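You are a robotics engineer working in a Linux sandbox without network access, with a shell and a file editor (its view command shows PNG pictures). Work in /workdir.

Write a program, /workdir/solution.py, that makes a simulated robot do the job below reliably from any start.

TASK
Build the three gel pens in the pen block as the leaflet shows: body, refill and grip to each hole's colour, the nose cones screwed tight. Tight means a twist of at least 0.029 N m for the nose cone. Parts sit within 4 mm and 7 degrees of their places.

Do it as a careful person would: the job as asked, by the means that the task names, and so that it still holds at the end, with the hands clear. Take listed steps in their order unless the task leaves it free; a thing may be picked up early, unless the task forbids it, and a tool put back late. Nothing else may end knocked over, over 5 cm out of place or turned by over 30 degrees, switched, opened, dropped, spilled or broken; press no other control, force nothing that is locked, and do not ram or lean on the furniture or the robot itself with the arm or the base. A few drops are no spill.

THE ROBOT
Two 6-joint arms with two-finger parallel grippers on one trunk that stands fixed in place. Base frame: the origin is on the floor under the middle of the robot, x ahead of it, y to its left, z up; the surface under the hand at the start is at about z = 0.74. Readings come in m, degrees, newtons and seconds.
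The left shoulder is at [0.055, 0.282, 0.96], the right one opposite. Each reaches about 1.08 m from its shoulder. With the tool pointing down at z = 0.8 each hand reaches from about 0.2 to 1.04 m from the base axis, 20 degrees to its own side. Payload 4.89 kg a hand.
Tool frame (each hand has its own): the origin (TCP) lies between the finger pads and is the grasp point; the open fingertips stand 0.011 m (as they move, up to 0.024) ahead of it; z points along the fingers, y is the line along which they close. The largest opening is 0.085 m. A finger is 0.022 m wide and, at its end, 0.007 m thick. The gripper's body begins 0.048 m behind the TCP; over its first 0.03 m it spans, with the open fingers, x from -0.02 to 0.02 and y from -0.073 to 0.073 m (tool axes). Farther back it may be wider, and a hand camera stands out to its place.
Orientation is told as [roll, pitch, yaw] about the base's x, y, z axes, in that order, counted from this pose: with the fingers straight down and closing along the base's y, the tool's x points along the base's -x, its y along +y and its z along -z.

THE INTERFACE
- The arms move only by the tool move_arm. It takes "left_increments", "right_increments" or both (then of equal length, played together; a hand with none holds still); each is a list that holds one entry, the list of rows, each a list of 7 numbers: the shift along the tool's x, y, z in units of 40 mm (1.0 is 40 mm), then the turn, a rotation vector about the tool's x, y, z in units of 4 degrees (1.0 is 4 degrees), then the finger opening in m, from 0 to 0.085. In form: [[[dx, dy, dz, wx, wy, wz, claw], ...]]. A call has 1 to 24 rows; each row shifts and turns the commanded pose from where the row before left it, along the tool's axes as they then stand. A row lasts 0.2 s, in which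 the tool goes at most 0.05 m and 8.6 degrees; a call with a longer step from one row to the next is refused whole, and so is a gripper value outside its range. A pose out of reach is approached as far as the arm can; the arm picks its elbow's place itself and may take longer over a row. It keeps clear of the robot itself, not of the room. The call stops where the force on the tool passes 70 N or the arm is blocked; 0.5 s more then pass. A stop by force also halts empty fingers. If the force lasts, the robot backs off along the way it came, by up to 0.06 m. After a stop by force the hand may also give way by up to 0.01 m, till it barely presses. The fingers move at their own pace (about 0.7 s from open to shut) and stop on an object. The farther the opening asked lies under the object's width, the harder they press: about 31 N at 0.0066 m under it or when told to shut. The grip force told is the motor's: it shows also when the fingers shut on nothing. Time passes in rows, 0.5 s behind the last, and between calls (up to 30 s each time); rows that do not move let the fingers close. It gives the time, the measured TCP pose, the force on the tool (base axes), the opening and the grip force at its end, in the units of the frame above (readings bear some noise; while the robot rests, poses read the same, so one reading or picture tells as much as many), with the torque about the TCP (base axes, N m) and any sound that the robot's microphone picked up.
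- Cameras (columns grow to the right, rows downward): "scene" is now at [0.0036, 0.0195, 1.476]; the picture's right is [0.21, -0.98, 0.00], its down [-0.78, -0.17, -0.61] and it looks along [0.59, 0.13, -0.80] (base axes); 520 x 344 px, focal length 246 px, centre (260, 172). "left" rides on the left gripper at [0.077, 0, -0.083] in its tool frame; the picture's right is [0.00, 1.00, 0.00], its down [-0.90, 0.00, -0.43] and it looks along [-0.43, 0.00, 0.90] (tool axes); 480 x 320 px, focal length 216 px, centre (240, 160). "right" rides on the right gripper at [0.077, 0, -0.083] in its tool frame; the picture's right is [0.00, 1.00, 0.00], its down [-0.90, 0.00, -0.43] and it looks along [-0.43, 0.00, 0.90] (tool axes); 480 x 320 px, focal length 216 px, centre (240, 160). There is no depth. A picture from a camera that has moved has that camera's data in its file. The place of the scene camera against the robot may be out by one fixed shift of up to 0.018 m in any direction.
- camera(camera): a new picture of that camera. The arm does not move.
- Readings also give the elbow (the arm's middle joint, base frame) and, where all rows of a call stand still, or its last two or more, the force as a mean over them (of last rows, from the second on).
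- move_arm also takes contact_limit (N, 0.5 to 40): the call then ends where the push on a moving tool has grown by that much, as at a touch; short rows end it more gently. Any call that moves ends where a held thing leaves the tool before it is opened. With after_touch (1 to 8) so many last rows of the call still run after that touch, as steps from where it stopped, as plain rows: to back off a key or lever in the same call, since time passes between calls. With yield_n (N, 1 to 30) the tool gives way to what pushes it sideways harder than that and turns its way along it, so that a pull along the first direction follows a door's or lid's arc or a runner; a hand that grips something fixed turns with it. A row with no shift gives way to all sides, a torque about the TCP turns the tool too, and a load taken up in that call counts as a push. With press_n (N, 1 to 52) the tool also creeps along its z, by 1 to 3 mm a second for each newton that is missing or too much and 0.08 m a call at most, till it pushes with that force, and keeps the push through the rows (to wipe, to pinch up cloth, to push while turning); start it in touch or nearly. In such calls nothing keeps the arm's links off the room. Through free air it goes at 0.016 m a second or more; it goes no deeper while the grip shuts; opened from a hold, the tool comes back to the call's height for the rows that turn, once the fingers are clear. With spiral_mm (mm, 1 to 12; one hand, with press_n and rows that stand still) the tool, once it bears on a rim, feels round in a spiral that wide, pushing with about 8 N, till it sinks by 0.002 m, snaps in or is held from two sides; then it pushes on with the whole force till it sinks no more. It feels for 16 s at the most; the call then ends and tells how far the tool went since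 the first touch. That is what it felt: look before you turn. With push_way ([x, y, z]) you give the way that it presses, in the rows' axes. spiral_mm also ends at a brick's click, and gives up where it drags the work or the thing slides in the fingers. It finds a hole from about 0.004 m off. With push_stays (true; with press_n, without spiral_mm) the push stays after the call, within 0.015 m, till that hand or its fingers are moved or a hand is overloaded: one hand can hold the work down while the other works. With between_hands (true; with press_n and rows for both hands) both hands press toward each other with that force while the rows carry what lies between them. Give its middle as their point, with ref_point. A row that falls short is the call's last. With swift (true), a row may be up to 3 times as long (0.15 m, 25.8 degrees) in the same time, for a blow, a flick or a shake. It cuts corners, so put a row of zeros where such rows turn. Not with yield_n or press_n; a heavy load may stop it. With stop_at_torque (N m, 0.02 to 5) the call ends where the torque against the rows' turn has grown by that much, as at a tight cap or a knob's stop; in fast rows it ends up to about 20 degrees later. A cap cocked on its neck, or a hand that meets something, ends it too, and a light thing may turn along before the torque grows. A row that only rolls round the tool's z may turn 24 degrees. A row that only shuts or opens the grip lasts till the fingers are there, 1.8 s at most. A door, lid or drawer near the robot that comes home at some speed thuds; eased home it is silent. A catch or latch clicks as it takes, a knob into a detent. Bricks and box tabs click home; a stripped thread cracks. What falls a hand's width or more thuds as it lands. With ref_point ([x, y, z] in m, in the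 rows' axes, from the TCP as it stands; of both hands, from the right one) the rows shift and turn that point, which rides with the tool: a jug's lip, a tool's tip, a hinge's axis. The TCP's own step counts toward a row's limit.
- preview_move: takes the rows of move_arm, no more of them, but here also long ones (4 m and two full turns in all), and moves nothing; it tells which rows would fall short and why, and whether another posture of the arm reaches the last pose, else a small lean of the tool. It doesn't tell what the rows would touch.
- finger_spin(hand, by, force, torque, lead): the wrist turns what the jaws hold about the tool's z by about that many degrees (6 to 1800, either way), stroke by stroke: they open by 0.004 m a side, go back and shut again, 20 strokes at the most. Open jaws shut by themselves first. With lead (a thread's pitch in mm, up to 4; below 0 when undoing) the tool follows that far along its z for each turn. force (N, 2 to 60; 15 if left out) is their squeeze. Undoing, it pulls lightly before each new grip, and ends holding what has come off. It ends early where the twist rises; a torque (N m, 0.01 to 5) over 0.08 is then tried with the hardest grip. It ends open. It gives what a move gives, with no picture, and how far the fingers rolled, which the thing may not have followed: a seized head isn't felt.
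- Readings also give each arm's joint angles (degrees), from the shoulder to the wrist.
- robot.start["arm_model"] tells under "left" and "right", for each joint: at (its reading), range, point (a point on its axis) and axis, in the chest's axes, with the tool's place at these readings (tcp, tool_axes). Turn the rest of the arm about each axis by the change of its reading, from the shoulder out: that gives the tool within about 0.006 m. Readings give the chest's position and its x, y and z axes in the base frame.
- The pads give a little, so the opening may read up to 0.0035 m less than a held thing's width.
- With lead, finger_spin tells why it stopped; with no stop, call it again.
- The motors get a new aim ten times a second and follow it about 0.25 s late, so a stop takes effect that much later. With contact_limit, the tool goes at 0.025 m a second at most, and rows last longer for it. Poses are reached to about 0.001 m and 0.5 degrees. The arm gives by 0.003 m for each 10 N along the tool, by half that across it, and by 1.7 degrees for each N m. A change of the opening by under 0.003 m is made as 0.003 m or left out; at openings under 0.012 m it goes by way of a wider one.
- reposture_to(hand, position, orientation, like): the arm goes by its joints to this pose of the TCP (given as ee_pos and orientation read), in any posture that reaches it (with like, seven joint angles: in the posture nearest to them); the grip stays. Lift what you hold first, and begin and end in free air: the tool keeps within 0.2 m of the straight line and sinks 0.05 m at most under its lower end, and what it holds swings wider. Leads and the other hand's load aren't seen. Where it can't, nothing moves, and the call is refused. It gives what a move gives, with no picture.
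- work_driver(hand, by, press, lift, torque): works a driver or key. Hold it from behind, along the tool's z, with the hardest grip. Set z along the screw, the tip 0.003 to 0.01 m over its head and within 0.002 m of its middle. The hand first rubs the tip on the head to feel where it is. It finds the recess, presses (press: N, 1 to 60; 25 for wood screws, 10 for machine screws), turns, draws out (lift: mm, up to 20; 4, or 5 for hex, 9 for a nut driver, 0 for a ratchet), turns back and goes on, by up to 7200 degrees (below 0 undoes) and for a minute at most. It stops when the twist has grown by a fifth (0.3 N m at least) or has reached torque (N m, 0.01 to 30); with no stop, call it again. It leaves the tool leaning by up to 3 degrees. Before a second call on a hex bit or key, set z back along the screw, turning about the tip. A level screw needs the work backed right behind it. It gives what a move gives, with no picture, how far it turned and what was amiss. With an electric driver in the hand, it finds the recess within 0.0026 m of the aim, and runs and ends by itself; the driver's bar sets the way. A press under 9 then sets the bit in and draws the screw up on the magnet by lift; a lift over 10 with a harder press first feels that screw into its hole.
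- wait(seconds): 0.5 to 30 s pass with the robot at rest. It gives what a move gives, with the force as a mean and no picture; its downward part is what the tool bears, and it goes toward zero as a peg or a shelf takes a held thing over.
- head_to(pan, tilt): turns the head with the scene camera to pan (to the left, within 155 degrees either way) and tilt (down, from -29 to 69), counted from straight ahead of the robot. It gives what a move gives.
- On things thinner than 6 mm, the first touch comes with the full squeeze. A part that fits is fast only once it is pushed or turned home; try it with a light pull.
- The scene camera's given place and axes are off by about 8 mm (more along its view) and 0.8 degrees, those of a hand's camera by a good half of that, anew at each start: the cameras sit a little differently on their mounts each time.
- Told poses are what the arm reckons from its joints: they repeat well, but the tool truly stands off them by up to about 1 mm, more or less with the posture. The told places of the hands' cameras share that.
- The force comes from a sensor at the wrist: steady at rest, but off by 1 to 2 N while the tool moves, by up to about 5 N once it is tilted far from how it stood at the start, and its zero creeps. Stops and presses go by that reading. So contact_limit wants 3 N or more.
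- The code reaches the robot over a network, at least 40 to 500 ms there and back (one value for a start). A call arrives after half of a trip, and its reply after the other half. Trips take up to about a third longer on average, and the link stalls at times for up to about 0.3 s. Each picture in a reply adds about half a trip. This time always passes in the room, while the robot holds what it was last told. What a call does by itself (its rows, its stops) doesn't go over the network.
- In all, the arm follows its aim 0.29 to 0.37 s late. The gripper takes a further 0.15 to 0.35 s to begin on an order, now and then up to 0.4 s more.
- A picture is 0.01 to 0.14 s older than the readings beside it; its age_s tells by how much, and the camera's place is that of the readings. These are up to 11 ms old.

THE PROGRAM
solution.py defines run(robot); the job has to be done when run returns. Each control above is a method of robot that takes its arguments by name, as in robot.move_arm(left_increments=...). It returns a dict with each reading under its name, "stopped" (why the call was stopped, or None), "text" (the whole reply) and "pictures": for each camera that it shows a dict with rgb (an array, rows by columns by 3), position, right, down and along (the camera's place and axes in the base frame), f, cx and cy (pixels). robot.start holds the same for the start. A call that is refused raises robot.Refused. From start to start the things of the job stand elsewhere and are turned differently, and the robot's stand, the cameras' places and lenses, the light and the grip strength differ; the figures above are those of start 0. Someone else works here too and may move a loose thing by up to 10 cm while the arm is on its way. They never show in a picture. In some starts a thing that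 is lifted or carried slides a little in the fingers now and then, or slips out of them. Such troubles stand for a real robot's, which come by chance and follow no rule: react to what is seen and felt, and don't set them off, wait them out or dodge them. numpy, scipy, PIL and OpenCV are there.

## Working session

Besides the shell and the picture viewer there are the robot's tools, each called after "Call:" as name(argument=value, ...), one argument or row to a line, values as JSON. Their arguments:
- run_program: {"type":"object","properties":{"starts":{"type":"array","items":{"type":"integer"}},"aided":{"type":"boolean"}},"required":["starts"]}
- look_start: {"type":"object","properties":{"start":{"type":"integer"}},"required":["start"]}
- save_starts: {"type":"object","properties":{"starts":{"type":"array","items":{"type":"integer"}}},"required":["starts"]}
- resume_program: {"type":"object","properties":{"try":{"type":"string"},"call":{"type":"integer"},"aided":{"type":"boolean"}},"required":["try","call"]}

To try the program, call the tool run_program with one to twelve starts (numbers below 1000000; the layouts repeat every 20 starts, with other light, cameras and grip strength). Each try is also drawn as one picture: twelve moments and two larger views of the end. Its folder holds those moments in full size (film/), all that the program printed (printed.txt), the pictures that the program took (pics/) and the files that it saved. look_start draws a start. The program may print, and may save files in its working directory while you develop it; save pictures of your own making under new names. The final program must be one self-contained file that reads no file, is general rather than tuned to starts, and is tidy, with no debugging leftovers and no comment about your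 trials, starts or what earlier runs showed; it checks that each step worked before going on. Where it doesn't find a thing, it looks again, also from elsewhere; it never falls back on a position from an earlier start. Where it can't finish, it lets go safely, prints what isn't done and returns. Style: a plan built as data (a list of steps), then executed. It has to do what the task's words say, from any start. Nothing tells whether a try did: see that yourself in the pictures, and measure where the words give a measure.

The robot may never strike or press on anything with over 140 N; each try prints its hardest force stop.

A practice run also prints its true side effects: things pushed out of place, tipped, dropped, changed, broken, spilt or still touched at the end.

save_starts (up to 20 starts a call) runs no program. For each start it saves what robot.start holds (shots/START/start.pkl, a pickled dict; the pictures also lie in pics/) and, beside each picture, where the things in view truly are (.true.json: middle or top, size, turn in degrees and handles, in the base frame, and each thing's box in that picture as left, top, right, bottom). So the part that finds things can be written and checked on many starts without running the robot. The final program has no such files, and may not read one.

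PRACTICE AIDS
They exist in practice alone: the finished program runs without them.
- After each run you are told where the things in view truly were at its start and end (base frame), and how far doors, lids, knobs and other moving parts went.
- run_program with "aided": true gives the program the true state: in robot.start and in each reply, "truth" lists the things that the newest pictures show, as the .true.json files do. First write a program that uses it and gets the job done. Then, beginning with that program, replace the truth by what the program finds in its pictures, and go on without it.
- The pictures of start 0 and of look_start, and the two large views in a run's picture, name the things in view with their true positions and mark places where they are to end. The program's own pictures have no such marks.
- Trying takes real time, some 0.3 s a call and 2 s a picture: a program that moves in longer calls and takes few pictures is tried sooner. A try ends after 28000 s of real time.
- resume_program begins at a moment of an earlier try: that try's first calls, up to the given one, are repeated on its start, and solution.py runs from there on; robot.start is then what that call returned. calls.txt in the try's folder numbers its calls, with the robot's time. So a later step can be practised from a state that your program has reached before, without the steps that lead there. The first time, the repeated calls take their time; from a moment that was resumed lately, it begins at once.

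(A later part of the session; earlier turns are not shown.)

```bash
cd /workdir; sed -n 331,700p src/p6_builder.py
```

```text
                best = Teamwork(axes, left, merit + min(left[0][2] - 1.3, 0))
        return best

    def sight_pen(self, arm, colour, count, part=None):
        """Measures the block anew, in pictures of a pen that also show a held part. Gives the pictures."""
        bench = self.bench
        for _ in range(3):
            marks = bench.seat(BODY, colour).point(np.array([[-0.03], [0.03], [0.07]]))
            if part is not None:
                marks = np.vstack([marks[:2], part.point(-part.kind.half * np.array([[1], [0.6]]))])
            views = self.look(arm, marks, count, 0.2, slant=(40, 72), places=((0, -0.15),))
            moved = bench.follow(bench.block, views)
            if not bench.block.found:
                bench.follow(bench.block, self.look(arm, bench.block.middle(), 2, 0.35, slant=(0, 30)))
            elif moved < 0.01:
                return views
        raise Trouble("the block is not seen where it should be")

    def blockers(self, arm):
        other = self.other(arm)
        return self.bench.blockers() + [box for box in other.shape()[:-6] if box.round == 0]

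    def hold(self, helper, holds):
        """The helper closes round the pen's body, in a good pose that is near."""
        helper.set_claw(HOLD_OPENING)
        positions, turns, merits = columns(holds)
        merits = np.minimum(merits, 1.6) - 0.08 * np.abs(helper.chain.inverse(positions, turns)[0] - helper.q).sum(1)
        for best in np.argsort(-merits)[:9:4]:
            position, axes = positions[best], turns[best]
            if self.travel(helper, position - HOLD_APPROACH * axes[:, 2], axes):
                break
        else:
            raise Trouble("there is no clear way to the pen for the helping hand")
        self.holding = helper
        if helper.line(position, speed=0.025, contact_limit=4):
            raise Trouble("the helping hand met something on its way to the pen")
        helper.set_claw(0.0)
        if helper.opening < BODY.least_opening:
            raise Trouble("the helping hand closed beside the pen")

    def let_go(self):
        helper, self.holding = self.holding, None
        if helper is not None:
            helper.set_claw(HOLD_OPENING)
            helper.line(helper.aim - HOLD_APPROACH * helper.aim_axes[:, 2], speed=0.05)

    def measure_load(self, worker, views):
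        """Corrects how the held part lies in the hand. A short part's tilt shows only where it is large."""
        part, blockers = self.held(worker), self.blockers(self.other(worker))
        pads = worker.position + 0.012 * worker.axes[:, 2], worker.axes
        seen = right_way_round(fit_held(part, pads, views, blockers), views, blockers)
        if seen.score > part.kind.least / 2:
            if part.kind.half < 0.03 and angle_between(seen.axis, part.axis) < 11:
                seen = replace(seen, axis=part.axis)
            load = seen.moved(-worker.axes.T @ worker.position, worker.axes.T)
            worker.load = replace(load, axis=unit(load.axis * (1, 0, 1)))

    def line_up(self, worker, colour):
        """Brings the held part over its place, as the other hand's camera sees both. Gives the helper's holds."""
        bench, helper, kind = self.bench, self.other(worker), worker.load.kind
        for looks in range(4):
            team = self.seating(worker, worker.load, colour, [] if kind is BODY else self.holds_for(helper, colour))
            if team is None:
                raise Trouble(f"the {kind.name} cannot be put on as it lies in the hand")
            position = tool_position(worker.load, team.axes, bench.seat(kind, colour), hover_height(kind))
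            if looks and dist(position, worker.position) < 0.012 and np.trace(team.axes.T @ worker.axes) > 2.97:
                worker.line(position, team.axes, speed=0.02)
                return team.holds
            self.go(worker, position, team.axes)
            views = self.sight_pen(helper, colour, 3, self.held(worker))
            if kind.dyed:
                self.measure_load(worker, views)
        raise Trouble(f"the {kind.name} cannot be lined up")

    def insert(self, worker, colour):
        """Lowers the held part into its place; where it meets a rim, the hand feels round for the way in."""
        load, axes = worker.load, worker.aim_axes
        kind, seat = load.kind, self.bench.seat(load.kind, colour)
        rim, floor = rim_height(kind), deepest(load)

        def bottom():
            self.check_load(worker)
            return self.held(worker).point(-kind.half)[2]

        def lower_to(height, speed, limit):
            return worker.line(tool_position(load, axes, seat, height), speed=speed, contact_limit=limit)

        enough = max(rim - kind.bite, floor + 0.002)
        if lower_to(rim + 0.005, 0.02, 3) or lower_to(rim - 0.009, 0.008, 3):
            reply = worker.play([[0.0] * 6 + [worker.claw]] * 2, press_n=kind.push, spiral_mm=4,
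                                push_way=list(map(float, worker.axes.T @ -UP)))
            worker.rest_here(reply)
            if kind is CONE and "sank" in (reply["stopped"] or ""):
                enough = rim + 0.002
        if floor + 0.003 < bottom() < rim - 0.004:
            worker.line(worker.aim + (floor + 0.001 - bottom()) * UP, speed=0.02, contact_limit=kind.push + 2)
        if bottom() > enough:
            raise Trouble(f"the {kind.name} does not go in")
        worker.line(worker.aim + 0.0008 * UP)

    def put_on(self, worker, colour):
        """Puts the held part on its pen and lets go of it. One that slips out over the pen may have got there too."""
        kind = worker.load.kind
        for tries_left in (2, 1, 0):
            try:
                holds = self.line_up(worker, colour)
                if holds:
                    self.hold(self.other(worker), holds)
                self.insert(worker, colour)
                break
            except Trouble as trouble:
                print(f"Putting on the {kind.name}: {trouble}")
                if worker.load is None and flat_dist(worker.position, self.bench.seat(kind, colour).centre) < 0.05:
                    break
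                if worker.load is None or not tries_left:
                    raise
                self.back_off()
        worker.load = None
        self.bench.built[colour].append(kind)
        self.last_seen[kind] = self.bench.seat(kind, colour).centre
        worker.set_claw(2 * max(kind.radii) + 0.01)
        worker.line(at_height(worker.aim, max(worker.aim[2] + 0.04, NECK_TOP + 0.06)), speed=0.04)
        self.let_go()

    def mount(self, kind, colour):
        """Puts one part on the pen of this colour and checks in pictures that it sits."""
        bench = self.bench
        arm = self.nearer(bench.block.pose)
        if kind not in bench.built[colour]:
            worker = self.fetch(kind, colour)
            self.put_on(worker, colour)
            arm = self.other(worker)
        for count in (2, 5):
            views = self.sight_pen(arm, colour, count)
            if bench.shows(kind, colour, views, self.blockers(arm)):
                break
        else:
            bench.built[colour].remove(kind)
            raise Trouble(f"the {kind.name} is not seen on its pen")
        rise = bench.grip_rise(colour, views, self.blockers(arm)) if kind is GRIP else 0
        if rise > 0.003:
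            self.push_grip_home(colour, rise)
            raise Trouble("the grip sat too high and has been pushed down")

    def close_from_above(self, colour, rise=0.0):
        """One hand holds the pen's body, and the other closes round its top. Gives that hand and its position."""
        teams = {arm: self.screwing(arm, colour) for arm in (self.right, self.left)}
        worker = max(teams, key=lambda arm: teams[arm].merit if teams[arm] else -9)
        helper, team = self.other(worker), teams[worker]
        for looks in range(4):
            if team is None:
                raise Trouble("the pen cannot be reached from above")
            position = screwing_position(self.bench.seat(BODY, colour)) + rise * UP
            if looks and dist(position + 0.03 * UP, worker.position) < 0.01:
                break
            worker.set_claw(SCREW_OPENING)
            self.go(worker, position + 0.03 * UP, team.axes)
            self.sight_pen(helper, colour, count=2)
            team = self.screwing(worker, colour)
        self.hold(helper, team.holds)
        worker.line(position + 0.03 * UP, team.axes)
        if worker.line(position, speed=0.015, contact_limit=4):
            raise Trouble("the fingers met the top of the pen")
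        worker.set_claw(0.0)
        return worker, position

    def screwing(self, worker, colour):
        """The teamwork for turning a nose cone from above, with the wrist in the middle of its range, or None."""
        axes = np.array([attitude(yaw) for yaw in range(-180, 180, 30)])
        positions = np.tile(screwing_position(self.bench.seat(BODY, colour)), (len(axes), 1))
        rolls = np.abs(worker.chain.inverse(positions, axes)[0][:, 5])
        swing = rolls < np.radians(105)
        boxes = self.bench.boxes(but_pen=colour)
        merit = min(ease(*worker.room(positions[swing] + lift * UP, axes[swing], SCREW_OPENING, boxes)).min() for lift in (0, 0.03))
        sweep = [box for turned in axes[swing] for box in worker.shape(positions[0], turned, SCREW_OPENING)]
        holds = clear_holds(self.other(worker), self.holds_for(self.other(worker), colour), sweep)
        return Teamwork(axes[np.argmin(rolls)], holds, min(merit, holds[0][2])) if holds and merit > 0 else None

    def push_grip_home(self, colour, rise):
        worker, _ = self.close_from_above(colour, rise - 0.012)
        worker.line(worker.aim - rise * UP, speed=0.01, contact_limit=20)
        self.back_off()

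    def screw(self, colour):
        """Screws the nose cone down until it twice withstands well over the twist that counts as tight."""
        if CONE not in self.bench.built[colour]:
            self.mount(CONE, colour)
        worker, position = self.close_from_above(colour)
        if worker.opening < 1.75 * max(CONE.radii):
            self.bench.built[colour].remove(CONE)
            raise Trouble("the fingers find no nose cone to turn")
        snug = False
        for _ in range(10):
            torque = TWIST if self.rolled[colour] < 1.5 * THREAD_DEGREES else 0.7 * TWIST
            rolled, held = self.spin(worker, colour, 400, torque, position[2])
            if snug and held and rolled < 30:
                if self.rolled[colour] > 0.5 * THREAD_DEGREES:
                    return self.back_off()
                print("The nose cone binds early; it is undone and started anew.")
                self.spin(worker, colour, -self.rolled[colour] - 90, 0.3, position[2])
                self.rolled[colour], held = 0.0, False
            snug = held
            if snug:
                worker.set_claw(0.0)
                worker.follow([worker.aim] * 7, worker.aim_axes @ turn(np.radians(np.arange(3, 22, 3))[:, None] * UP))
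                worker.set_claw(SCREW_OPENING)
        raise Trouble("the nose cone does not come tight")

    def spin(self, worker, colour, degrees, torque, height):
        """Turns the nose cone, then sets the open hand upright again. Tells how far it went and whether it met the torque."""
        reply = self.robot.finger_spin(hand=worker.name, by=float(degrees), force=30, torque=torque, lead=0.1 if degrees > 0 else -0.1)
        worker.rest_here(reply)
        worker.claw = SCREW_OPENING
        worker.line(at_height(worker.aim, height), attitude(bearing(-worker.axes[:, 0])))
        self.rolled[colour] += abs(reply["fingers rolled"])
        return abs(reply["fingers rolled"]), "rose" in reply["text"]

    def back_off(self):
        """Takes the working hand straight up off the pen, and then the helping hand away."""
        block = self.bench.block
        for arm in (self.left, self.right):
            if arm is self.holding or block.pose is None or flat_dist(arm.position, block.pose) > 0.14:
                continue
            if arm.load is None:
                arm.set_claw(max(arm.claw, SCREW_OPENING))
                rise = NECK_TOP + 0.06 - arm.aim[2]
            else:
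                rise = hover_height(arm.load.kind) - self.held(arm).point(-arm.load.kind.half)[2]
            if rise > 0.002:
                arm.line(arm.aim + rise * UP, speed=0.025, contact_limit=15)
        self.let_go()

    def clear_hands(self):
        """Lets go safely and takes both hands away."""
        self.back_off()
        for arm in (self.left, self.right):
            if arm.load is not None:
                self.park(self.other(arm))
                self.put_aside(arm)
        for arm in (self.left, self.right, self.left):
            self.park(arm)


# ---------------------------------------------------------------- the plan

@dataclass(frozen=True)
class Step:
    name: str
    skill: str
    arguments: tuple = ()
    pen: str = None     # the steps of one pen depend on each other; all depend on those of no pen
    tries: int = 3


PLAN = [Step("find the stands", "lay_out"),
        Step("set the left camera true", "calibrate", ("left",)),
        Step("place the stands by the block", "lay_out"),
        Step("set the right camera true", "calibrate", ("right",)),
        Step("look over the parts board", "take_stock", ("board",)),
        Step("look over the pen rest", "take_stock", ("rest",))]
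PLAN += [Step(f"put in the {colour} body", "mount", (BODY, colour), colour, 6) for colour in COLOURS]
PLAN += [Step(f"put in the {colour} refill", "mount", (REFILL, colour), colour, 6) for colour in COLOURS]
PLAN += [Step(f"put on the {colour} grip", "mount", (GRIP, colour), colour, 6) for colour in COLOURS]
PLAN += [step for colour in COLOURS for step in (Step(f"put a nose cone on the {colour} pen", "mount", (CONE, colour), colour, 6),
                                                 Step(f"screw the {colour} pen's nose cone tight", "screw", (colour,), colour))]


def attempt(builder, skill, *arguments):
    """Runs one skill. Gives the trouble that stopped it, or None."""
    try:
        getattr(builder, skill)(*arguments)
    except (Trouble, builder.robot.Refused) as trouble:
        return trouble
    return None


def run(robot):
    builder, undone = Builder(robot), []
    for step in PLAN:
        if any(failed.pen in (None, step.pen) for failed in undone):
            undone.append(step)
            continue
        for _ in range(step.tries):
            trouble = attempt(builder, step.skill, *step.arguments)
            if trouble is None:
                break
            print(f"{step.name}: {trouble}")
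            attempt(builder, "clear_hands")
            if isinstance(trouble, Lost):
                break
        if trouble is not None:
            undone.append(step)
    attempt(builder, "clear_hands")
    print("Not done: " + "; ".join(step.name for step in undone) if undone else "All three pens are built.")
```

```bash
cd /workdir; cat dev/debug.py; ls runs/026_start18; for s in 8 9 10 11 12 13 14 15 16 17 18 19; do echo "== $s"; grep -v "^\s*$" runs/026_start$s/printed.txt | cut -c1-170 | head -20; done
```

```text
# ======== development only
import time as _time, traceback as _tb, pickle as _pk
np.set_printoptions(precision=1, suppress=True, linewidth=200)
_N = {BODY: 'gel pen body', REFILL: 'gel refill', GRIP: 'pen grip', CONE: 'nose cone'}
_CAP = 4200
class _Cut(BaseException): pass
class _Spy:
    def __init__(s, robot):
        s.r = robot; s.start = robot.start; s.Refused = robot.Refused; s.truth = []; s.t = 0; s.n = 0; s.pics = 0; s.looks = []; s.step = ''; s.bad = 0
    def __getattr__(s, name):
        f = getattr(s.r, name)
        def call(**k):
            if s.t > _CAP or s.bad > 14: raise _Cut()
            s.n += 1; o = f(**k); s.t = o.get('t', s.t)
            if name == 'camera': s.pics += 1
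            if o.get('truth'): s.truth = o['truth']
            txt = o.get('text', '')
            extra = [l for l in txt.split('\n') if 'sound' in l.lower() or 'first touch' in l or 'rolled' in l or 'twist' in l or 'out of reach' in l or 'heard' in l]
            if (o.get('stopped') or extra or 'spiral_mm' in k) and 'left_ee_pos' in o:
                h = 'left' if ('left_increments' in k or k.get('hand') == 'left') else 'right'
                st = str(o.get('stopped')); st = 'touch' if 'changed by' in st else 'sank' if 'sank' in st else st[:70]
                _log(f"   {name} {h} {np.array(o[h+'_ee_pos'])*1000} op={o[h+'_opening']} F={o[h+'_ft_force']} Mz={o[h+'_moment'][2]} stop={st} {[e[-130:] for e in extra]}")
            return o
        return call
_S = [None]
def _log(t): print(f"[{_S[0].n} p{_S[0].pics} {_S[0].t:.0f}s] {t}", flush=True)
def _err(p):
    ts = [t for t in _S[0].truth if t['name'] == _N[p.kind]]
    if not ts: return ''
    t = min(ts, key=lambda t: dist(t['centre'], p.centre))
    return f"err {(p.centre - t['centre']) * 1000} truth tilt {t['tilt']}"
def _d(p): return f"{p.colour or ''} {p.kind.name} {(p.centre*1000)} tilt {p.tilt():.0f} hd {bearing(p.axis):.0f} sc {p.score:.2f}{' L'*p.leaning} {_err(p)}"
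def _ser(o):
    if isinstance(o, Kind): return {'__k': KINDS.index(o)}
    if isinstance(o, (list, tuple)): return type(o)(_ser(x) for x in o)
    if isinstance(o, dict): return {k: _ser(v) for k, v in o.items()}
    if isinstance(o, (Bench, Stand, Part, Box, Arm, Chain, Eye)):
        return {'__c': type(o).__name__, **{k: _ser(v) for k, v in vars(o).items() if k not in ('robot', 'arm')}}
    return o.copy() if isinstance(o, np.ndarray) else o
def _wrap(owner, name, after=None, before=None):
    f = owner[name] if isinstance(owner, dict) else getattr(owner, name)
    def g(*a, **k):
        if before: _log(before(*a, **k))
        o = f(*a, **k)
        if after:
            t = after(o, *a, **k)
            if t: _log(t)
        return o
    if isinstance(owner, dict): owner[name] = g
    else: setattr(owner, name, g)
def _meta(o, b, arm, *a): o.meta = (_S[0].pics, arm.position, arm.axes, arm.opening, _S[0].truth)
def _keep(o, b, arm, *a, **k):
    import sys
    _S[0].looks.append(dict(n=_S[0].n, step=_S[0].step, by=[sys._getframe(i).f_code.co_name for i in range(2, 8) if sys._getframe(i).f_code.co_name != 'g'],
        arm=arm.name, views=[v.meta for v in o], bench=_ser(b.bench), arms=_ser([b.left, b.right]), eye=_ser(b.eyes[arm])))
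def _step(b, s, *a):
    if s != 'clear_hands': _S[0].step = ' '.join([s] + [getattr(x, 'name', x) for x in a])
    return f"== {s} {[getattr(x,'name',x) for x in a]} cpu {_time.process_time():.0f}"
def _bad(o, *a):
    if o: _S[0].bad += 1; return f"!!! {_S[0].step}: {o}"
_G = globals()
_wrap(Builder, 'view', _meta); _wrap(Builder, 'look', _keep)
_wrap(Builder, 'locate', lambda o, *a: ' located ' + _d(o))
_wrap(Builder, 'pick', lambda o, b, arm, *a: f'  picked op {arm.opening} sq {arm.squeeze}', lambda b, arm, p, g, l: f" pick {arm.name} at {g.position*1000} merit {g.merit:.2f} open {g.opening*1000:.0f} lean {np.degrees(np.arctan2(g.load.axis[0], -g.load.axis[2])):.0f} down {angle_between(g.axes[:,2],-UP):.0f} roll {np.degrees(np.arcsin(g.axes[2,1])):.0f} load {g.load.centre*1000}")
_wrap(Builder, 'team_for', lambda o, *a: None if o and o[2] > 1.8 else f"  team {o and (o[0].name, round(float(o[2]),2))}")
_wrap(Builder, 'put_aside', None, lambda b, arm: ' put aside')
_wrap(Builder, 'search', None, lambda b, k, c: f' search {k.name} {c}')
_wrap(Builder, 'survey', lambda o, b, m, *a, **k: f" survey {m[:2]*1000}: " + ', '.join(f"{(p.colour or '')[:2]}{p.kind.name[0]} {p.score:.2f}" for p in b.bench.loose))
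_wrap(Builder, 'hold', lambda o, b, h, p: f"  hold {h.name} of {len(p)} best {p[0][2]:.2f} toward {bearing(h.axes[:,2]):.0f} pitch {angle_between(h.axes[:,2],-UP):.0f} op {h.opening} F {h.force}")
def _st(b, c):
    s = b.seat(BODY, c).centre
    return [(t['name'].split()[-1], round(t['centre'][2]*1000), *np.round((s - t['centre'])[:2]*1000).astype(int).tolist(), t['tilt']) for t in _S[0].truth if t['name'] in _N.values() and flat_dist(t['centre'], s) < .008]
_wrap(Bench, 'shows', lambda o, b, k, c, v, bl: f"  shows {k.name} n{len(v)} {o} {_st(b, c)}" + (f" rise {b.grip_rise(c, v, bl)*1000:.1f}" if k is GRIP else ''))
_wrap(Builder, 'close_from_above', lambda o, b, *a: f"  closed {o[0].name} at {o[0].position*1000} op {o[0].opening}")
_wrap(Builder, 'insert', lambda o, b, w, c: f"  inserted bottom {b.held(w).point(-w.load.kind.half)*1000} op {w.opening}", lambda b, w, c: f"  insert {w.name} at {w.position*1000} seat {b.bench.seat(w.load.kind, c).point(-w.load.kind.half)*1000} deepest {deepest(w.load)*1000:.1f}")
_wrap(_G, 'fit_held', lambda o, p, pads, *a: f"  held moved {pads[1].T@(o.centre-p.centre)*1000} turned {angle_between(o.axis,p.axis):.1f} sc {o.score:.2f} {_err(o)} | assumed {_err(p)[:22]}")
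_wrap(Bench, 'follow', lambda o, b, s, v: f"  {s.name} moved {o*1000:.0f}" if o > .003 else None)
_wrap(Block, 'fit_rings', lambda o, b, v, calibrate=False: f"  rings {o:.2f} n{len(v)} {b.pose[:2]*1000} bias {v[0].eye.arm.bias*1000}" if calibrate or o > .4 else None)
_wrap(_G, 'attempt', _bad, _step)
_run = run
def run(robot):
    import sys
    _S[0] = _Spy(robot); out = sys.stdout; sys.stdout = open('log.txt', 'w')
    try: _run(_S[0])
    except (Exception, _Cut): _tb.print_exc(file=sys.stdout, limit=-3)
    sys.stdout.close(); sys.stdout = out
    _pk.dump(_S[0].looks, open('looks.pkl', 'wb'))
    L = open('log.txt').read().strip().split('\n')
    print(len([l for l in L if '!!!' in l or 'Trying again' in l]), 'troubles;', L[-1][:120], '; last:', _S[0].step)
calls.txt
film
film.png
log.txt
looks.pkl
pics
printed.txt
solution.py
== 8
2 troubles; All three pens are built. ; last: screw purple
== 9
1 troubles; All three pens are built. ; last: screw purple
== 10
0 troubles; All three pens are built. ; last: screw purple
== 11
3 troubles; All three pens are built. ; last: screw purple
== 12
1 troubles; All three pens are built. ; last: screw purple
== 13
0 troubles; All three pens are built. ; last: screw purple
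== 14
0 troubles; All three pens are built. ; last: screw purple
== 15
0 troubles; All three pens are built. ; last: screw purple
== 16
0 troubles; All three pens are built. ; last: screw purple
== 17
1 troubles; All three pens are built. ; last: screw purple
== 18
2 troubles; All three pens are built. ; last: screw purple
== 19
1 troubles; All three pens are built. ; last: screw purple
```

```bash
cd /workdir; grep -h -i "crack" runs/026_start*/log.txt runs/026_start*/calls.txt | head; for s in 8 9 18; do echo "== $s"; grep -i -E "spin|closed" runs/026_start$s/log.txt | cut -c1-230 | head -40; done
```

```text
== 8
[577 p125 1545s]   closed right at [650.2 171.6 905.4] op 0.0124
[578 p125 1575s]    finger_spin right [650.2 173.4 904.6] op=0.0196 F=[1.4, 0.6, 0.8] Mz=-0.02 stop=None ['fingers rolled: 400.0']
[580 p125 1607s]    finger_spin right [650.4 173.3 904.1] op=0.0196 F=[1.6, 0.3, 0.6] Mz=-0.03 stop=None ['fingers rolled: 400.0']
[582 p125 1644s]    finger_spin right [650.1 173.4 904.1] op=0.0196 F=[1.6, 0.1, 0.7] Mz=-0.02 stop=the twist at the wrist rose to the torque asked for ['fingers rolled: 273.0', 'stopped: the twist at the wrist rose to the torque 
[587 p125 1664s]    finger_spin right [650.  173.6 904.7] op=0.0196 F=[1.3, 0.3, 0.7] Mz=0.0 stop=the twist at the wrist rose to the torque asked for ['fingers rolled: 0.0', 'stopped: the twist at the wrist rose to the torque aske
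[730 p155 2065s]   closed right at [614.5 131.5 904. ] op 0.0124
[731 p155 2095s]    finger_spin right [613.  132.3 903.6] op=0.0196 F=[1.3, 0.5, 0.3] Mz=0.01 stop=None ['fingers rolled: 400.0']
[733 p155 2126s]    finger_spin right [612.7 132.2 903.8] op=0.0196 F=[1.5, 0.4, 0.0] Mz=0.0 stop=None ['fingers rolled: 400.0']
[735 p155 2163s]    finger_spin right [613.5 131.9 904.3] op=0.0196 F=[1.3, 0.5, -0.2] Mz=0.0 stop=the twist at the wrist rose to the torque asked for ['fingers rolled: 273.0', 'stopped: the twist at the wrist rose to the torque a
[740 p155 2183s]    finger_spin right [613.5 131.8 904.4] op=0.0196 F=[1.3, 0.3, -0.3] Mz=-0.01 stop=the twist at the wrist rose to the torque asked for ['fingers rolled: 1.0', 'stopped: the twist at the wrist rose to the torque a
[846 p174 2482s]   closed right at [578.2  89.7 903.8] op 0.0121
[847 p174 2511s]    finger_spin right [576.   91.2 903.5] op=0.0196 F=[1.3, 0.5, 0.4] Mz=0.01 stop=None ['fingers rolled: 400.0']
[849 p174 2542s]    finger_spin right [576.3  91.4 903.8] op=0.0196 F=[1.1, 0.2, 0.3] Mz=0.0 stop=None ['fingers rolled: 400.0']
[851 p174 2581s]    finger_spin right [576.3  91.4 905.1] op=0.0196 F=[1.0, 0.3, 0.3] Mz=0.01 stop=the twist at the wrist rose to the torque asked for ['fingers rolled: 323.0', 'stopped: the twist at the wrist rose to the torque a
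[856 p174 2600s]    finger_spin right [575.6  91.4 904.3] op=0.0203 F=[1.3, 0.6, 0.6] Mz=-0.01 stop=the twist at the wrist rose to the torque asked for ['fingers rolled: 1.0', 'stopped: the twist at the wrist rose to the torque as
== 9
[572 p122 1463s]   closed right at [661.  152.5 904. ] op 0.013
[573 p122 1493s]    finger_spin right [661.1 152.1 902.9] op=0.0202 F=[0.1, -1.0, 1.0] Mz=0.0 stop=None ['fingers rolled: 400.0']
[575 p122 1524s]    finger_spin right [660.3 152.7 902.8] op=0.0202 F=[0.0, -0.9, 0.8] Mz=-0.01 stop=None ['fingers rolled: 400.0']
[577 p122 1561s]    finger_spin right [661.  152.1 903. ] op=0.0209 F=[0.3, -0.6, 0.7] Mz=0.0 stop=the twist at the wrist rose to the torque asked for ['fingers rolled: 272.0', 'stopped: the twist at the wrist rose to the torque a
[582 p122 1579s]    finger_spin right [660.8 152.4 904.3] op=0.0194 F=[0.3, -0.7, 0.7] Mz=-0.02 stop=the twist at the wrist rose to the torque asked for ['fingers rolled: 1.0', 'stopped: the twist at the wrist rose to the torque a
[681 p141 1823s]   closed left at [608.3 140.6 904.8] op 0.0122
[682 p141 1852s]    finger_spin left [608.2 141.3 904.5] op=0.0194 F=[-1.2, 0.1, 0.2] Mz=0.0 stop=None ['fingers rolled: 400.0']
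[684 p141 1884s]    finger_spin left [608.  141.1 905.1] op=0.0194 F=[-1.3, -0.2, 0.6] Mz=0.03 stop=None ['fingers rolled: 400.0']
[686 p141 1922s]    finger_spin left [607.9 141.5 905.4] op=0.0194 F=[-1.6, 0.1, 0.3] Mz=0.03 stop=the twist at the wrist rose to the torque asked for ['fingers rolled: 293.0', 'stopped: the twist at the wrist rose to the torque a
[691 p141 1941s]    finger_spin left [607.8 141.3 905.5] op=0.0194 F=[-1.8, -0.2, 0.7] Mz=0.01 stop=the twist at the wrist rose to the torque asked for ['fingers rolled: 0.0', 'stopped: the twist at the wrist rose to the torque as
[860 p177 2382s]   closed left at [554.5 130.  904.7] op 0.013
[861 p177 2412s]    finger_spin left [554.7 129.1 904.7] op=0.0202 F=[-1.7, -0.3, 0.5] Mz=0.01 stop=None ['fingers rolled: 400.0']
[863 p177 2444s]    finger_spin left [554.8 129.3 904.5] op=0.0202 F=[-1.5, 0.2, 0.0] Mz=0.03 stop=None ['fingers rolled: 400.0']
[865 p177 2483s]    finger_spin left [554.5 129.5 904.6] op=0.0209 F=[-1.9, 0.5, 0.2] Mz=0.01 stop=the twist at the wrist rose to the torque asked for ['fingers rolled: 325.0', 'stopped: the twist at the wrist rose to the torque a
[870 p177 2501s]    finger_spin left [554.3 129.4 905.4] op=0.0194 F=[-1.2, 0.1, 0.3] Mz=0.01 stop=the twist at the wrist rose to the torque asked for ['fingers rolled: 0.0', 'stopped: the twist at the wrist rose to the torque ask
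== 18
[502 p109 1250s] !!! mount nose cone pink: the fingers closed beside the nose cone
put a nose cone on the pink pen: the fingers closed beside the nose cone
[530 p115 1328s] !!! mount nose cone pink: the fingers closed beside the nose cone
put a nose cone on the pink pen: the fingers closed beside the nose cone
[659 p145 1640s]   closed left at [602.3 189.1 904.3] op 0.0127
[660 p145 1670s]    finger_spin left [601.9 188.3 903.9] op=0.02 F=[-1.3, 1.3, 1.7] Mz=0.01 stop=None ['fingers rolled: 400.0']
[662 p145 1701s]    finger_spin left [601.8 187.9 903.5] op=0.0208 F=[-1.2, 1.2, 1.2] Mz=0.0 stop=None ['fingers rolled: 400.0']
[664 p145 1737s]    finger_spin left [601.9 187.8 905. ] op=0.02 F=[-1.6, 0.9, 0.9] Mz=0.01 stop=the twist at the wrist rose to the torque asked for ['fingers rolled: 305.0', 'stopped: the twist at the wrist rose to the torque ask
[669 p145 1755s]    finger_spin left [602.4 187.6 905. ] op=0.0196 F=[-1.5, 0.7, 0.8] Mz=-0.02 stop=the twist at the wrist rose to the torque asked for ['fingers rolled: 1.0', 'stopped: the twist at the wrist rose to the torque as
[773 p164 2009s]   closed left at [559.9 224.5 904.6] op 0.0127
[774 p164 2039s]    finger_spin left [559.8 224.  904.7] op=0.02 F=[-1.5, 0.5, 1.0] Mz=0.0 stop=None ['fingers rolled: 400.0']
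[776 p164 2070s]    finger_spin left [560.  224.  904.2] op=0.0208 F=[-1.5, 0.9, 0.9] Mz=0.01 stop=None ['fingers rolled: 400.0']
[778 p164 2106s]    finger_spin left [560.8 224.  904.5] op=0.0196 F=[-2.0, 0.8, 1.4] Mz=0.03 stop=the twist at the wrist rose to the torque asked for ['fingers rolled: 262.0', 'stopped: the twist at the wrist rose to the torque a
[783 p164 2125s]    finger_spin left [561.  223.5 904.6] op=0.0196 F=[-1.9, 0.6, 1.3] Mz=0.02 stop=the twist at the wrist rose to the torque asked for ['fingers rolled: 1.0', 'stopped: the twist at the wrist rose to the torque ask
[885 p183 2382s]   closed left at [519.3 260.6 903.8] op 0.0127
[886 p183 2412s]    finger_spin left [518.7 260.2 903.4] op=0.0208 F=[-2.4, 1.4, 1.2] Mz=0.01 stop=None ['fingers rolled: 400.0']
[888 p183 2442s]    finger_spin left [518.6 260.3 904. ] op=0.0208 F=[-1.5, 1.4, 1.1] Mz=0.03 stop=None ['fingers rolled: 400.0']
[890 p183 2479s]    finger_spin left [519.6 260.2 904.1] op=0.02 F=[-1.6, 1.4, 1.1] Mz=0.03 stop=the twist at the wrist rose to the torque asked for ['fingers rolled: 298.0', 'stopped: the twist at the wrist rose to the torque ask
[895 p183 2499s]    finger_spin left [519.8 260.1 905.1] op=0.0208 F=[-1.7, 0.9, 1.4] Mz=0.01 stop=the twist at the wrist rose to the torque asked for ['fingers rolled: 20.0', 'stopped: the twist at the wrist rose to the torque as
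```

```bash
cd /workdir; for s in 8 9 10 11 12 13 14 15 16 17 18 19; do echo -n "$s: "; grep -o "fingers rolled: [0-9.]*" runs/026_start$s/log.txt | awk '{printf "%d ", $3}'; echo; done; for s in 9 17 18 19; do echo "== $s"; grep -n -B9 -A6 "Putting on" runs/026_start$s/log.txt | cut -c1-260; done
```

```text
8: 400 400 273 0 400 400 273 1 400 400 323 1 
9: 400 400 272 1 400 400 293 0 400 400 325 0 
10: 400 400 284 0 400 400 284 0 400 400 284 1 
11: 400 400 294 0 400 400 294 0 400 400 294 0 
12: 400 400 279 0 400 400 277 0 400 400 302 0 
13: 400 400 283 1 400 400 283 1 400 400 272 0 
14: 400 400 274 1 400 400 299 10 400 400 306 1 
15: 400 400 281 1 400 400 281 8 400 400 282 9 
16: 400 400 283 1 400 400 292 0 400 400 280 1 
17: 400 400 271 0 400 400 271 0 400 400 271 1 
18: 400 400 305 1 400 400 262 1 400 400 298 20 
19: 400 400 280 0 400 400 280 16 400 400 280 1 
== 9
109-[428 p95 1092s]   picked op 0.0094 sq 6.2
110-[438 p98 1118s]   rings 0.54 n3 [607.7 140.7] bias [0.  0.  0.9]
111-[438 p98 1118s]   held moved [ 1.8 -0.2 -0.1] turned 18.6 sc 0.68 err [-0.6  1.  -0.6] truth tilt 0 | assumed err [ 1.2  1.2 -0.7] t
112-[448 p101 1142s]   rings 0.90 n3 [607.  141.4] bias [0.  0.  0.9]
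113-[448 p101 1142s]   held moved [-0.   1.2 -0.1] turned 9.5 sc 0.74 err [-1.1  2.2 -0.1] truth tilt 19 | assumed err [-1.1  1.  -0.1] t
114-[453 p101 1153s]   hold left of 33 best 1.79 toward -10 pitch 58 op 0.0115 F [-0.6 -0.7 -1.8]
115-[453 p101 1153s]   insert right at [568.  128.9 940.9] seat [553.1 130.1 850. ] deepest 850.0
116-[455 p101 1156s]    move_arm right [567.5 127.9 912.2] op=0.013 F=[0.2, -1.2, 2.6] Mz=-0.05 stop=touch []
117-[456 p101 1174s]    move_arm right [567.8 128.  910. ] op=0.0122 F=[-0.8, -0.3, 10.2] Mz=-0.06 stop=None ['the right tool went since the first touch: [0.0001, 0.0, -0.002]']
118:Putting on the grip: the grip does not go in
119-[468 p104 1195s]   rings 0.73 n3 [608.1 140.8] bias [0.  0.  0.9]
120-[468 p104 1195s]   held moved [ 0.8 -1.4 -0.7] turned 0.4 sc 1.03 err [-0.1  0.6  0.3] truth tilt 5 | assumed err [ 0.4  2.  -0.6] t
121-[473 p104 1206s]   hold left of 31 best 1.77 toward 0 pitch 50 op 0.0115 F [-0.6 -0.7 -1.4]
122-[473 p104 1206s]   insert right at [569.1 129.3 938. ] seat [554.3 129.6 850. ] deepest 850.0
123-[475 p104 1209s]    move_arm right [569.  128.3 909.6] op=0.0122 F=[0.2, -1.8, 2.2] Mz=-0.07 stop=touch []
124-[476 p104 1220s]    move_arm right [566.8 130.6 902.5] op=0.0122 F=[0.7, -1.9, 2.7] Mz=-0.05 stop=sank ['the right tool went since the first touch: [-0.0022, 0.0019, -0.007]']
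125-[477 p104 1222s]    move_arm right [566.8 130.3 901.6] op=0.0122 F=[0.0, -1.5, 0.3] Mz=-0.06 stop=touch []
126:Putting on the grip: the grip does not go in
127-[489 p107 1245s]   rings 0.77 n3 [607.3 140.8] bias [0.  0.  0.9]
128-[489 p107 1245s]   held moved [-1.1  0.5 -0.1] turned 7.2 sc 1.04 err [ 1.1  0.3 -0.8] truth tilt 7 | assumed err [-0.1 -0.2 -0.6] t
129-[495 p107 1261s]   hold left of 30 best 1.75 toward -0 pitch 58 op 0.0112 F [-0.9 -0.3 -1.4]
130-[495 p107 1261s]   insert right at [567.2 129.4 940.3] seat [553.6 129.4 850. ] deepest 850.0
131-[497 p107 1265s]    move_arm right [568.3 128.6 908.8] op=0.0122 F=[0.4, -1.2, 0.6] Mz=-0.06 stop=touch []
132-[498 p107 1276s]    move_arm right [568.  128.5 874.3] op=0.0122 F=[0.8, -1.3, 2.7] Mz=-0.09 stop=sank ['the right tool went since the first touch: [0.0001, -0.0004, -0.0253]']
--
186-[713 p147 1990s]   team None
187-[713 p147 1990s]  pick right at [735.8   1.2 767.4] merit 2.49 open 33 lean 180 down 0 roll 0 load [-4.   0.1 22.2]
188-[720 p147 2018s]   picked op 0.023 sq 19.8
189-[720 p147 2018s]  put aside
190-[741 p153 2071s]  located  nose cone [439.7  -0.8 745.2] tilt 103 hd -106 sc 0.57 err [0.7 0.2 0.2] truth tilt 103
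191-[741 p153 2071s]   team ('right', 1.73)
192-[741 p153 2071s]  pick right at [437.9  -6.8 765.6] merit 1.73 open 22 lean -45 down 58 roll 0 load [-14.    0.   16.2]
193-[747 p153 2087s]   picked op 0.013 sq 19.8
194-[749 p153 2093s]    move_arm right [496.5  49.8 895.7] op=0.0 F=[1.1, 2.4, -0.3] Mz=-0.04 stop=stopped in row 7 (right hand): the held thing left the tool; the comma ['heard: thud']
195:Putting on the nose cone: the nose cone slipped out of the right hand
196-[749 p153 2093s] !!! mount nose cone purple: the nose cone slipped out of the right hand
197-put a nose cone on the purple pen: the nose cone slipped out of the right hand
198-[749 p153 2093s] == clear_hands [] cpu 145
199-[750 p153 2098s] == mount ['nose cone', 'purple'] cpu 145
200-[750 p153 2098s]  search nose cone purple
201-[764 p158 2133s]  survey [496.8  50.8]: n 0.62
== 17
115-[452 p106 1234s]  located purple grip [448.9 -83.8 746.7] tilt 90 hd -169 sc 1.55 err [-0.1 -0.8  0.7] truth tilt 90
116-[452 p106 1234s]  pick left at [445.  -84.5 767.1] merit 2.56 open 22 lean 90 down 0 roll -0 load [-4.   0.  20.5]
117-[460 p106 1261s]   picked op 0.0079 sq 13.4
118-[469 p109 1284s]   rings 0.93 n3 [513.4 292.5] bias [-0.4 -0.5 -0.3]
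119-[469 p109 1284s]   held moved [-0.4  2.2  1.6] turned 10.0 sc 0.78 err [-2.5 -0.7 -0.4] truth tilt 1 | assumed err [-0.   0.3  0. ] t
120-[474 p109 1296s]   hold right of 16 best 1.23 toward 90 pitch 58 op 0.0112 F [-0.8  1.1 -3.2]
121-[474 p109 1296s]   insert left at [575.  324.3 932.9] seat [567.1 304.5 850. ] deepest 850.0
122-[475 p109 1298s]    move_arm left [574.5 324.1 916.2] op=0.0079 F=[-4.7, 3.0, 3.3] Mz=0.79 stop=touch []
123-[476 p109 1309s]    move_arm left [570.4 326.5 901.6] op=0.0079 F=[-4.7, 3.2, 4.8] Mz=0.88 stop=sank ['the left tool went since the first touch: [-0.0043, 0.0022, -0.0146]']
124:Putting on the grip: the grip does not go in
125-[487 p112 1328s]   rings 0.93 n3 [513.3 292.6] bias [-0.4 -0.5 -0.3]
126-[487 p112 1328s]   held moved [-0.1  0.  -1.3] turned 4.5 sc 0.81 err [-2.2  0.9 -1.2] truth tilt 1 | assumed err [-2.5 -0.3 -1.1] t
127-[492 p112 1340s]   hold right of 16 best 1.22 toward 90 pitch 58 op 0.0112 F [-1.8  1.4 -2.8]
128-[492 p112 1340s]   insert left at [574.  324.1 932.2] seat [567.  304.6 850. ] deepest 850.0
129-[493 p112 1343s]    move_arm left [574.  323.6 911.2] op=0.0079 F=[-5.3, 3.3, 2.1] Mz=0.82 stop=touch []
130-[494 p112 1356s]    move_arm left [570.8 324.7 877.3] op=0.0132 F=[-4.3, 2.8, 3.5] Mz=0.82 stop=sank ['the left tool went since the first touch: [-0.0029, 0.0008, -0.0243]']
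== 18
93-[377 p87 919s]  located teal grip [612.8  54.1 764. ] tilt 0 hd 0 sc 1.33 err [-0.2 -0.9  0. ] truth tilt 0
94-[377 p87 919s]  pick right at [612.5  54.2 787.3] merit 3.10 open 22 lean -15 down 15 roll 0 load [ 5.7  0.  22.6]
95-[384 p87 940s]   picked op 0.0088 sq 7.3
96-[393 p90 964s]   rings 0.93 n3 [560.6 225.1] bias [0.  0.  0.4]
97-[393 p90 964s]   held moved [ 1.   1.3 -0.2] turned 1.1 sc 0.77 err [ 0.  -0.6 -0.1] truth tilt 0 | assumed err [-0.2  1.1 -0.1] t
98-[399 p90 981s]   hold left of 6 best 1.31 toward -120 pitch 58 op 0.0116 F [ 3.3  3.6 -0.1]
99-[399 p90 981s]   insert right at [560.6 226.8 952.7] seat [560.6 225.1 850. ] deepest 850.0
100-[401 p90 985s]    move_arm right [561.2 225.5 922. ] op=0.0088 F=[-1.1, -0.8, -0.1] Mz=-0.04 stop=touch []
101-[402 p90 1002s]    move_arm right [560.8 225.7 918.3] op=0.0123 F=[1.9, -4.0, 6.8] Mz=-0.04 stop=None ['the right tool went since the first touch: [-0.0002, -0.0001, -0.0036]']
102:Putting on the grip: the grip does not go in
103-[415 p93 1028s]   rings 0.90 n3 [560.6 225.1] bias [0.  0.  0.4]
104-[415 p93 1028s]   held moved [ 0.1  0.2 -3.2] turned 3.6 sc 0.77 err [ 0.8 -0.7 -1.2] truth tilt 2 | assumed err [ 0.1 -0.1 -4.3] t
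105-[421 p93 1043s]   hold left of 6 best 1.23 toward -120 pitch 66 op 0.0112 F [ 3.7  5.3 -0.1]
106-[421 p93 1043s]   insert right at [559.8 227.2 947.6] seat [560.6 225.1 850. ] deepest 850.0
107-[423 p93 1047s]    move_arm right [559.8 226.8 918.6] op=0.0123 F=[-1.0, -0.4, -0.3] Mz=-0.03 stop=touch []
108-[424 p93 1062s]    move_arm right [562.7 227.  883.5] op=0.0123 F=[-0.7, -0.2, 0.2] Mz=-0.03 stop=sank ['the right tool went since the first touch: [0.003, 0.0001, -0.0349]']
== 19
93-[370 p87 994s]  located teal grip [ 530.  -161.2  746.7] tilt 90 hd -88 sc 1.36 err [-1.  -1.2  0.7] truth tilt 90
94-[370 p87 994s]  pick right at [ 530.2 -168.   768.3] merit 2.17 open 22 lean -75 down 15 roll -0 load [ 1.   0.  22.7]
95-[376 p87 1012s]   picked op 0.008 sq 12.4
96-[388 p90 1048s]   rings 0.84 n3 [529.  138.1] bias [0.  0.  0.4]
97-[388 p90 1048s]   held moved [ 2.4  1.6 -0.5] turned 1.0 sc 1.02 err [-1.4  1.5 -1.2] truth tilt 0 | assumed err [0.4 0.7 0.9] trut
98-[393 p90 1059s]   hold left of 2 best 0.73 toward -170 pitch 50 op 0.0111 F [ 0.1 -0.8  1.3]
99-[393 p90 1059s]   insert right at [511.3 126.  937.7] seat [529.  138.1 850. ] deepest 850.0
100-[395 p90 1063s]    move_arm right [510.6 126.5 907.1] op=0.008 F=[2.4, -5.2, -3.9] Mz=0.82 stop=touch []
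101-[396 p90 1081s]    move_arm right [510.8 126.8 906.1] op=0.008 F=[0.9, -7.5, 2.1] Mz=0.81 stop=None ['the right tool went since the first touch: [0.0003, 0.0004, -0.0007]']
102:Putting on the grip: the grip does not go in
103-[407 p93 1101s]   rings 0.78 n3 [529.  138.1] bias [0.  0.  0.4]
104-[407 p93 1101s]   held moved [-0.9 -1.   0.2] turned 2.6 sc 1.24 err [ 0.  -0.4 -0.9] truth tilt 1 | assumed err [-0.8  0.2 -1.7] t
105-[413 p93 1117s]   hold left of 3 best 0.73 toward -170 pitch 50 op 0.0111 F [-0.5 -2.   1.7]
106-[413 p93 1117s]   insert right at [511.6 126.8 935. ] seat [529.  138.1 850. ] deepest 850.0
107-[415 p93 1121s]    move_arm right [510.8 127.6 905.8] op=0.0124 F=[2.4, -5.1, -4.4] Mz=0.82 stop=touch []
108-[416 p93 1126s]    move_arm right [510.1 126.8 871.4] op=0.0124 F=[2.6, -4.7, -3.5] Mz=0.82 stop=sank ['the right tool went since the first touch: [-0.0004, -0.0005, -0.0339]']
```

```bash
cd /workdir; for s in 8 11 19; do echo "== $s"; grep -n -B7 -A5 '!!!' runs/026_start$s/log.txt | grep -v "^[0-9]*-put \|clear_hands" | cut -c1-230; done
```

```text
== 8
119-[458 p100 1226s] == mount ['nose cone', 'pink'] cpu 91
120-[475 p106 1274s]  located  nose cone [508.4 -45.3 745.2] tilt 103 hd 130 sc 0.62 err [ 0.4 -1.3  0.2] truth tilt 103
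121-[475 p106 1274s]   team ('right', 0.66)
122-[475 p106 1274s]  pick right at [505.8 -42.1 768.6] merit 2.52 open 22 lean -103 down 0 roll 0 load [ 4.1  0.  23.4]
123-[481 p106 1293s]   picked op 0.0128 sq 32.9
124-[481 p106 1293s]  put aside
125-[482 p106 1295s]    move_arm right [494.3 -40.6 807.2] op=0.0 F=[0.7, 0.7, 0.0] Mz=0.0 stop=stopped in row 5 (right hand): the held thing left the tool; the comma []
126:[482 p106 1295s] !!! mount nose cone pink: the nose cone slipped out of the right hand
129-[483 p106 1300s] == mount ['nose cone', 'pink'] cpu 98
130-[499 p112 1336s]  located  nose cone [525.2  16.5 745.2] tilt 103 hd -154 sc 0.65 err [ 1.2 -0.5  0.2] truth tilt 103
131-[499 p112 1336s]   team None
--
161-[619 p131 1751s]  put aside
162-[640 p137 1805s]  located  nose cone [419.2  38.8 745.2] tilt 103 hd -104 sc 0.61 err [ 0.2 -1.2  0.2] truth tilt 103
163-[640 p137 1805s]   team ('right', 1.73)
164-[640 p137 1805s]  pick right at [417.6  32.7 765.6] merit 1.73 open 22 lean -45 down 58 roll 0 load [-14.    0.   16.2]
165-[647 p137 1831s]   picked op 0.0128 sq 33.1
166-[648 p137 1834s]    move_arm right [459.5  25.2 861.1] op=0.0 F=[1.6, 0.3, -1.6] Mz=0.19 stop=stopped in row 6 (right hand): the held thing left the tool; the comma []
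167-Putting on the nose cone: the nose cone slipped out of the right hand
168:[648 p137 1834s] !!! mount nose cone teal: the nose cone slipped out of the right hand
171-[649 p137 1839s] == mount ['nose cone', 'teal'] cpu 133
172-[649 p137 1839s]  search nose cone teal
173-[664 p142 1879s]  survey [461.   24.1]: n 0.71, n 0.70
== 11
88-[355 p82 948s]    move_arm right [636.2  53.6 870.7] op=0.0123 F=[1.2, -0.8, -0.2] Mz=0.07 stop=sank ['the right tool went since the first touch: [-0.0003, -0.0005, -0.0339]']
89-[356 p82 949s]   inserted bottom [641.2  75.1 851.3] op 0.0123
90-[366 p84 967s]   rings 0.82 n2 [587.4  64. ] bias [ 0.   0.  -0.7]
91-[366 p84 967s]   shows grip n2 True [('body', 818, 0, -2, 0), ('refill', 843, -1, -2, 0), ('grip', 864, -1, -3, 0)] rise 1.0
92-[366 p84 967s] == mount ['grip', 'teal'] cpu 77
93-[375 p87 995s]  located teal grip [ 571.  -275.2  764. ] tilt 0 hd 0 sc 1.48 err [-1.  -1.2  0. ] truth tilt 0
94-[375 p87 995s]  pick right at [ 571.  -275.2  781.5] merit 3.18 open 22 lean 0 down 0 roll 0 load [-0.   0.  17.5]
95:[383 p87 1017s] !!! mount grip teal: the fingers closed beside the grip
98-[384 p87 1021s] == mount ['grip', 'teal'] cpu 81
99-[393 p90 1040s]  located teal grip [ 571.  -275.5  764. ] tilt 0 hd 0 sc 1.46 err [-1.  -0.5 -0. ] truth tilt 0
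100-[393 p90 1040s]  pick right at [ 571.  -275.5  781.5] merit 3.18 open 22 lean 0 down 0 roll 0 load [-0.   0.  17.5]
--
122-[473 p103 1276s]   rings 0.81 n2 [587.5  64.7] bias [ 0.   0.  -0.7]
123-[473 p103 1276s]   shows grip n2 True [('body', 818, 0, -2, 0), ('refill', 843, 1, -2, 0), ('grip', 864, 0, -2, 180)] rise 0.0
124-[473 p103 1276s] == mount ['nose cone', 'pink'] cpu 97
125-[490 p109 1321s]  located  nose cone [ 536.6 -112.9  745.2] tilt 103 hd -148 sc 0.68 err [-0.4  0.1  0.2] truth tilt 103
126-[490 p109 1321s]   team None
127-[490 p109 1321s]  pick right at [ 536.7 -112.8  767.4] merit 2.69 open 33 lean -180 down 0 roll 0 load [ 0.  -0.1 22.2]
128-[496 p109 1340s]    move_arm right [ 536.4 -112.   806.6] op=0.0 F=[-0.5, -1.2, -0.3] Mz=0.0 stop=stopped in row 7 (right hand): the held thing left the tool; the comma []
129:[496 p109 1340s] !!! mount nose cone pink: the nose cone slipped out of the right hand
132-[497 p109 1345s] == mount ['nose cone', 'pink'] cpu 104
133-[515 p115 1391s]  located  nose cone [ 579.  -233.2  755.2] tilt 103 hd 57 sc 0.53 err [ 0.  -1.2  0.2] truth tilt 103
134-[515 p115 1391s]   team None
--
158-[604 p128 1702s] == mount ['nose cone', 'teal'] cpu 121
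159-[623 p134 1751s]  located  nose cone [ 612.9 -157.3  755.2] tilt 103 hd 119 sc 0.43 err [-0.1 -0.3  0.2] truth tilt 103
160-[623 p134 1751s]   team None
161-[623 p134 1751s]  pick right at [ 605.9 -161.3  777.4] merit 2.19 open 33 lean -180 down 0 roll 0 load [ 8.  -0.1 22.2]
162-[630 p134 1779s]   picked op 0.0228 sq 43.2
163-[630 p134 1779s]  put aside
164-[631 p134 1785s]    move_arm right [ 519.9 -133.3  807.5] op=0.0 F=[-0.8, 0.2, -0.4] Mz=0.01 stop=stopped in row 24 (right hand): the held thing left the tool; the comm []
165:[631 p134 1785s] !!! mount nose cone teal: the nose cone slipped out of the right hand
168-[632 p134 1789s] == mount ['nose cone', 'teal'] cpu 131
169-[651 p140 1841s]  located  nose cone [561.8 -98.8 751. ] tilt 0 hd 0 sc 0.70 err [-0.2 -0.8  0. ] truth tilt 0
170-[651 p140 1841s]  pick right at [561.8 -98.8 765.8] merit 2.26 open 22 lean 0 down 0 roll 0 load [-0.   0.  14.8]
== 19
154-[601 p128 1710s]  pick right at [ 578.  -157.8  769.8] merit 2.88 open 22 lean -51 down 0 roll 0 load [-11.1  -0.   18. ]
155-[607 p128 1728s]   picked op 0.0128 sq 23.1
156-[607 p128 1728s]  put aside
157-[627 p134 1776s]  located  nose cone [ 364.9 -104.4  745.2] tilt 103 hd -59 sc 0.74 err [-0.1 -0.4  0.2] truth tilt 103
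158-[627 p134 1776s]   team ('right', 1.73)
159-[627 p134 1776s]  pick right at [ 368.2 -109.8  765.6] merit 1.73 open 22 lean -45 down 58 roll 0 load [-14.    0.   16.2]
160-[633 p134 1794s]    move_arm right [ 367.4 -109.1  805.4] op=0.0 F=[-0.9, 1.2, 0.0] Mz=-0.03 stop=stopped in row 7 (right hand): the held thing left the tool; the comma []
161:[633 p134 1794s] !!! mount nose cone teal: the nose cone slipped out of the right hand
164-[634 p134 1799s] == mount ['nose cone', 'teal'] cpu 128
165-[649 p140 1840s]  located  nose cone [508.6 -77.7 755.2] tilt 103 hd -43 sc 0.53 err [-0.4 -0.7  0.2] truth tilt 103
166-[649 p140 1840s]   team ('right', 1.39)
```

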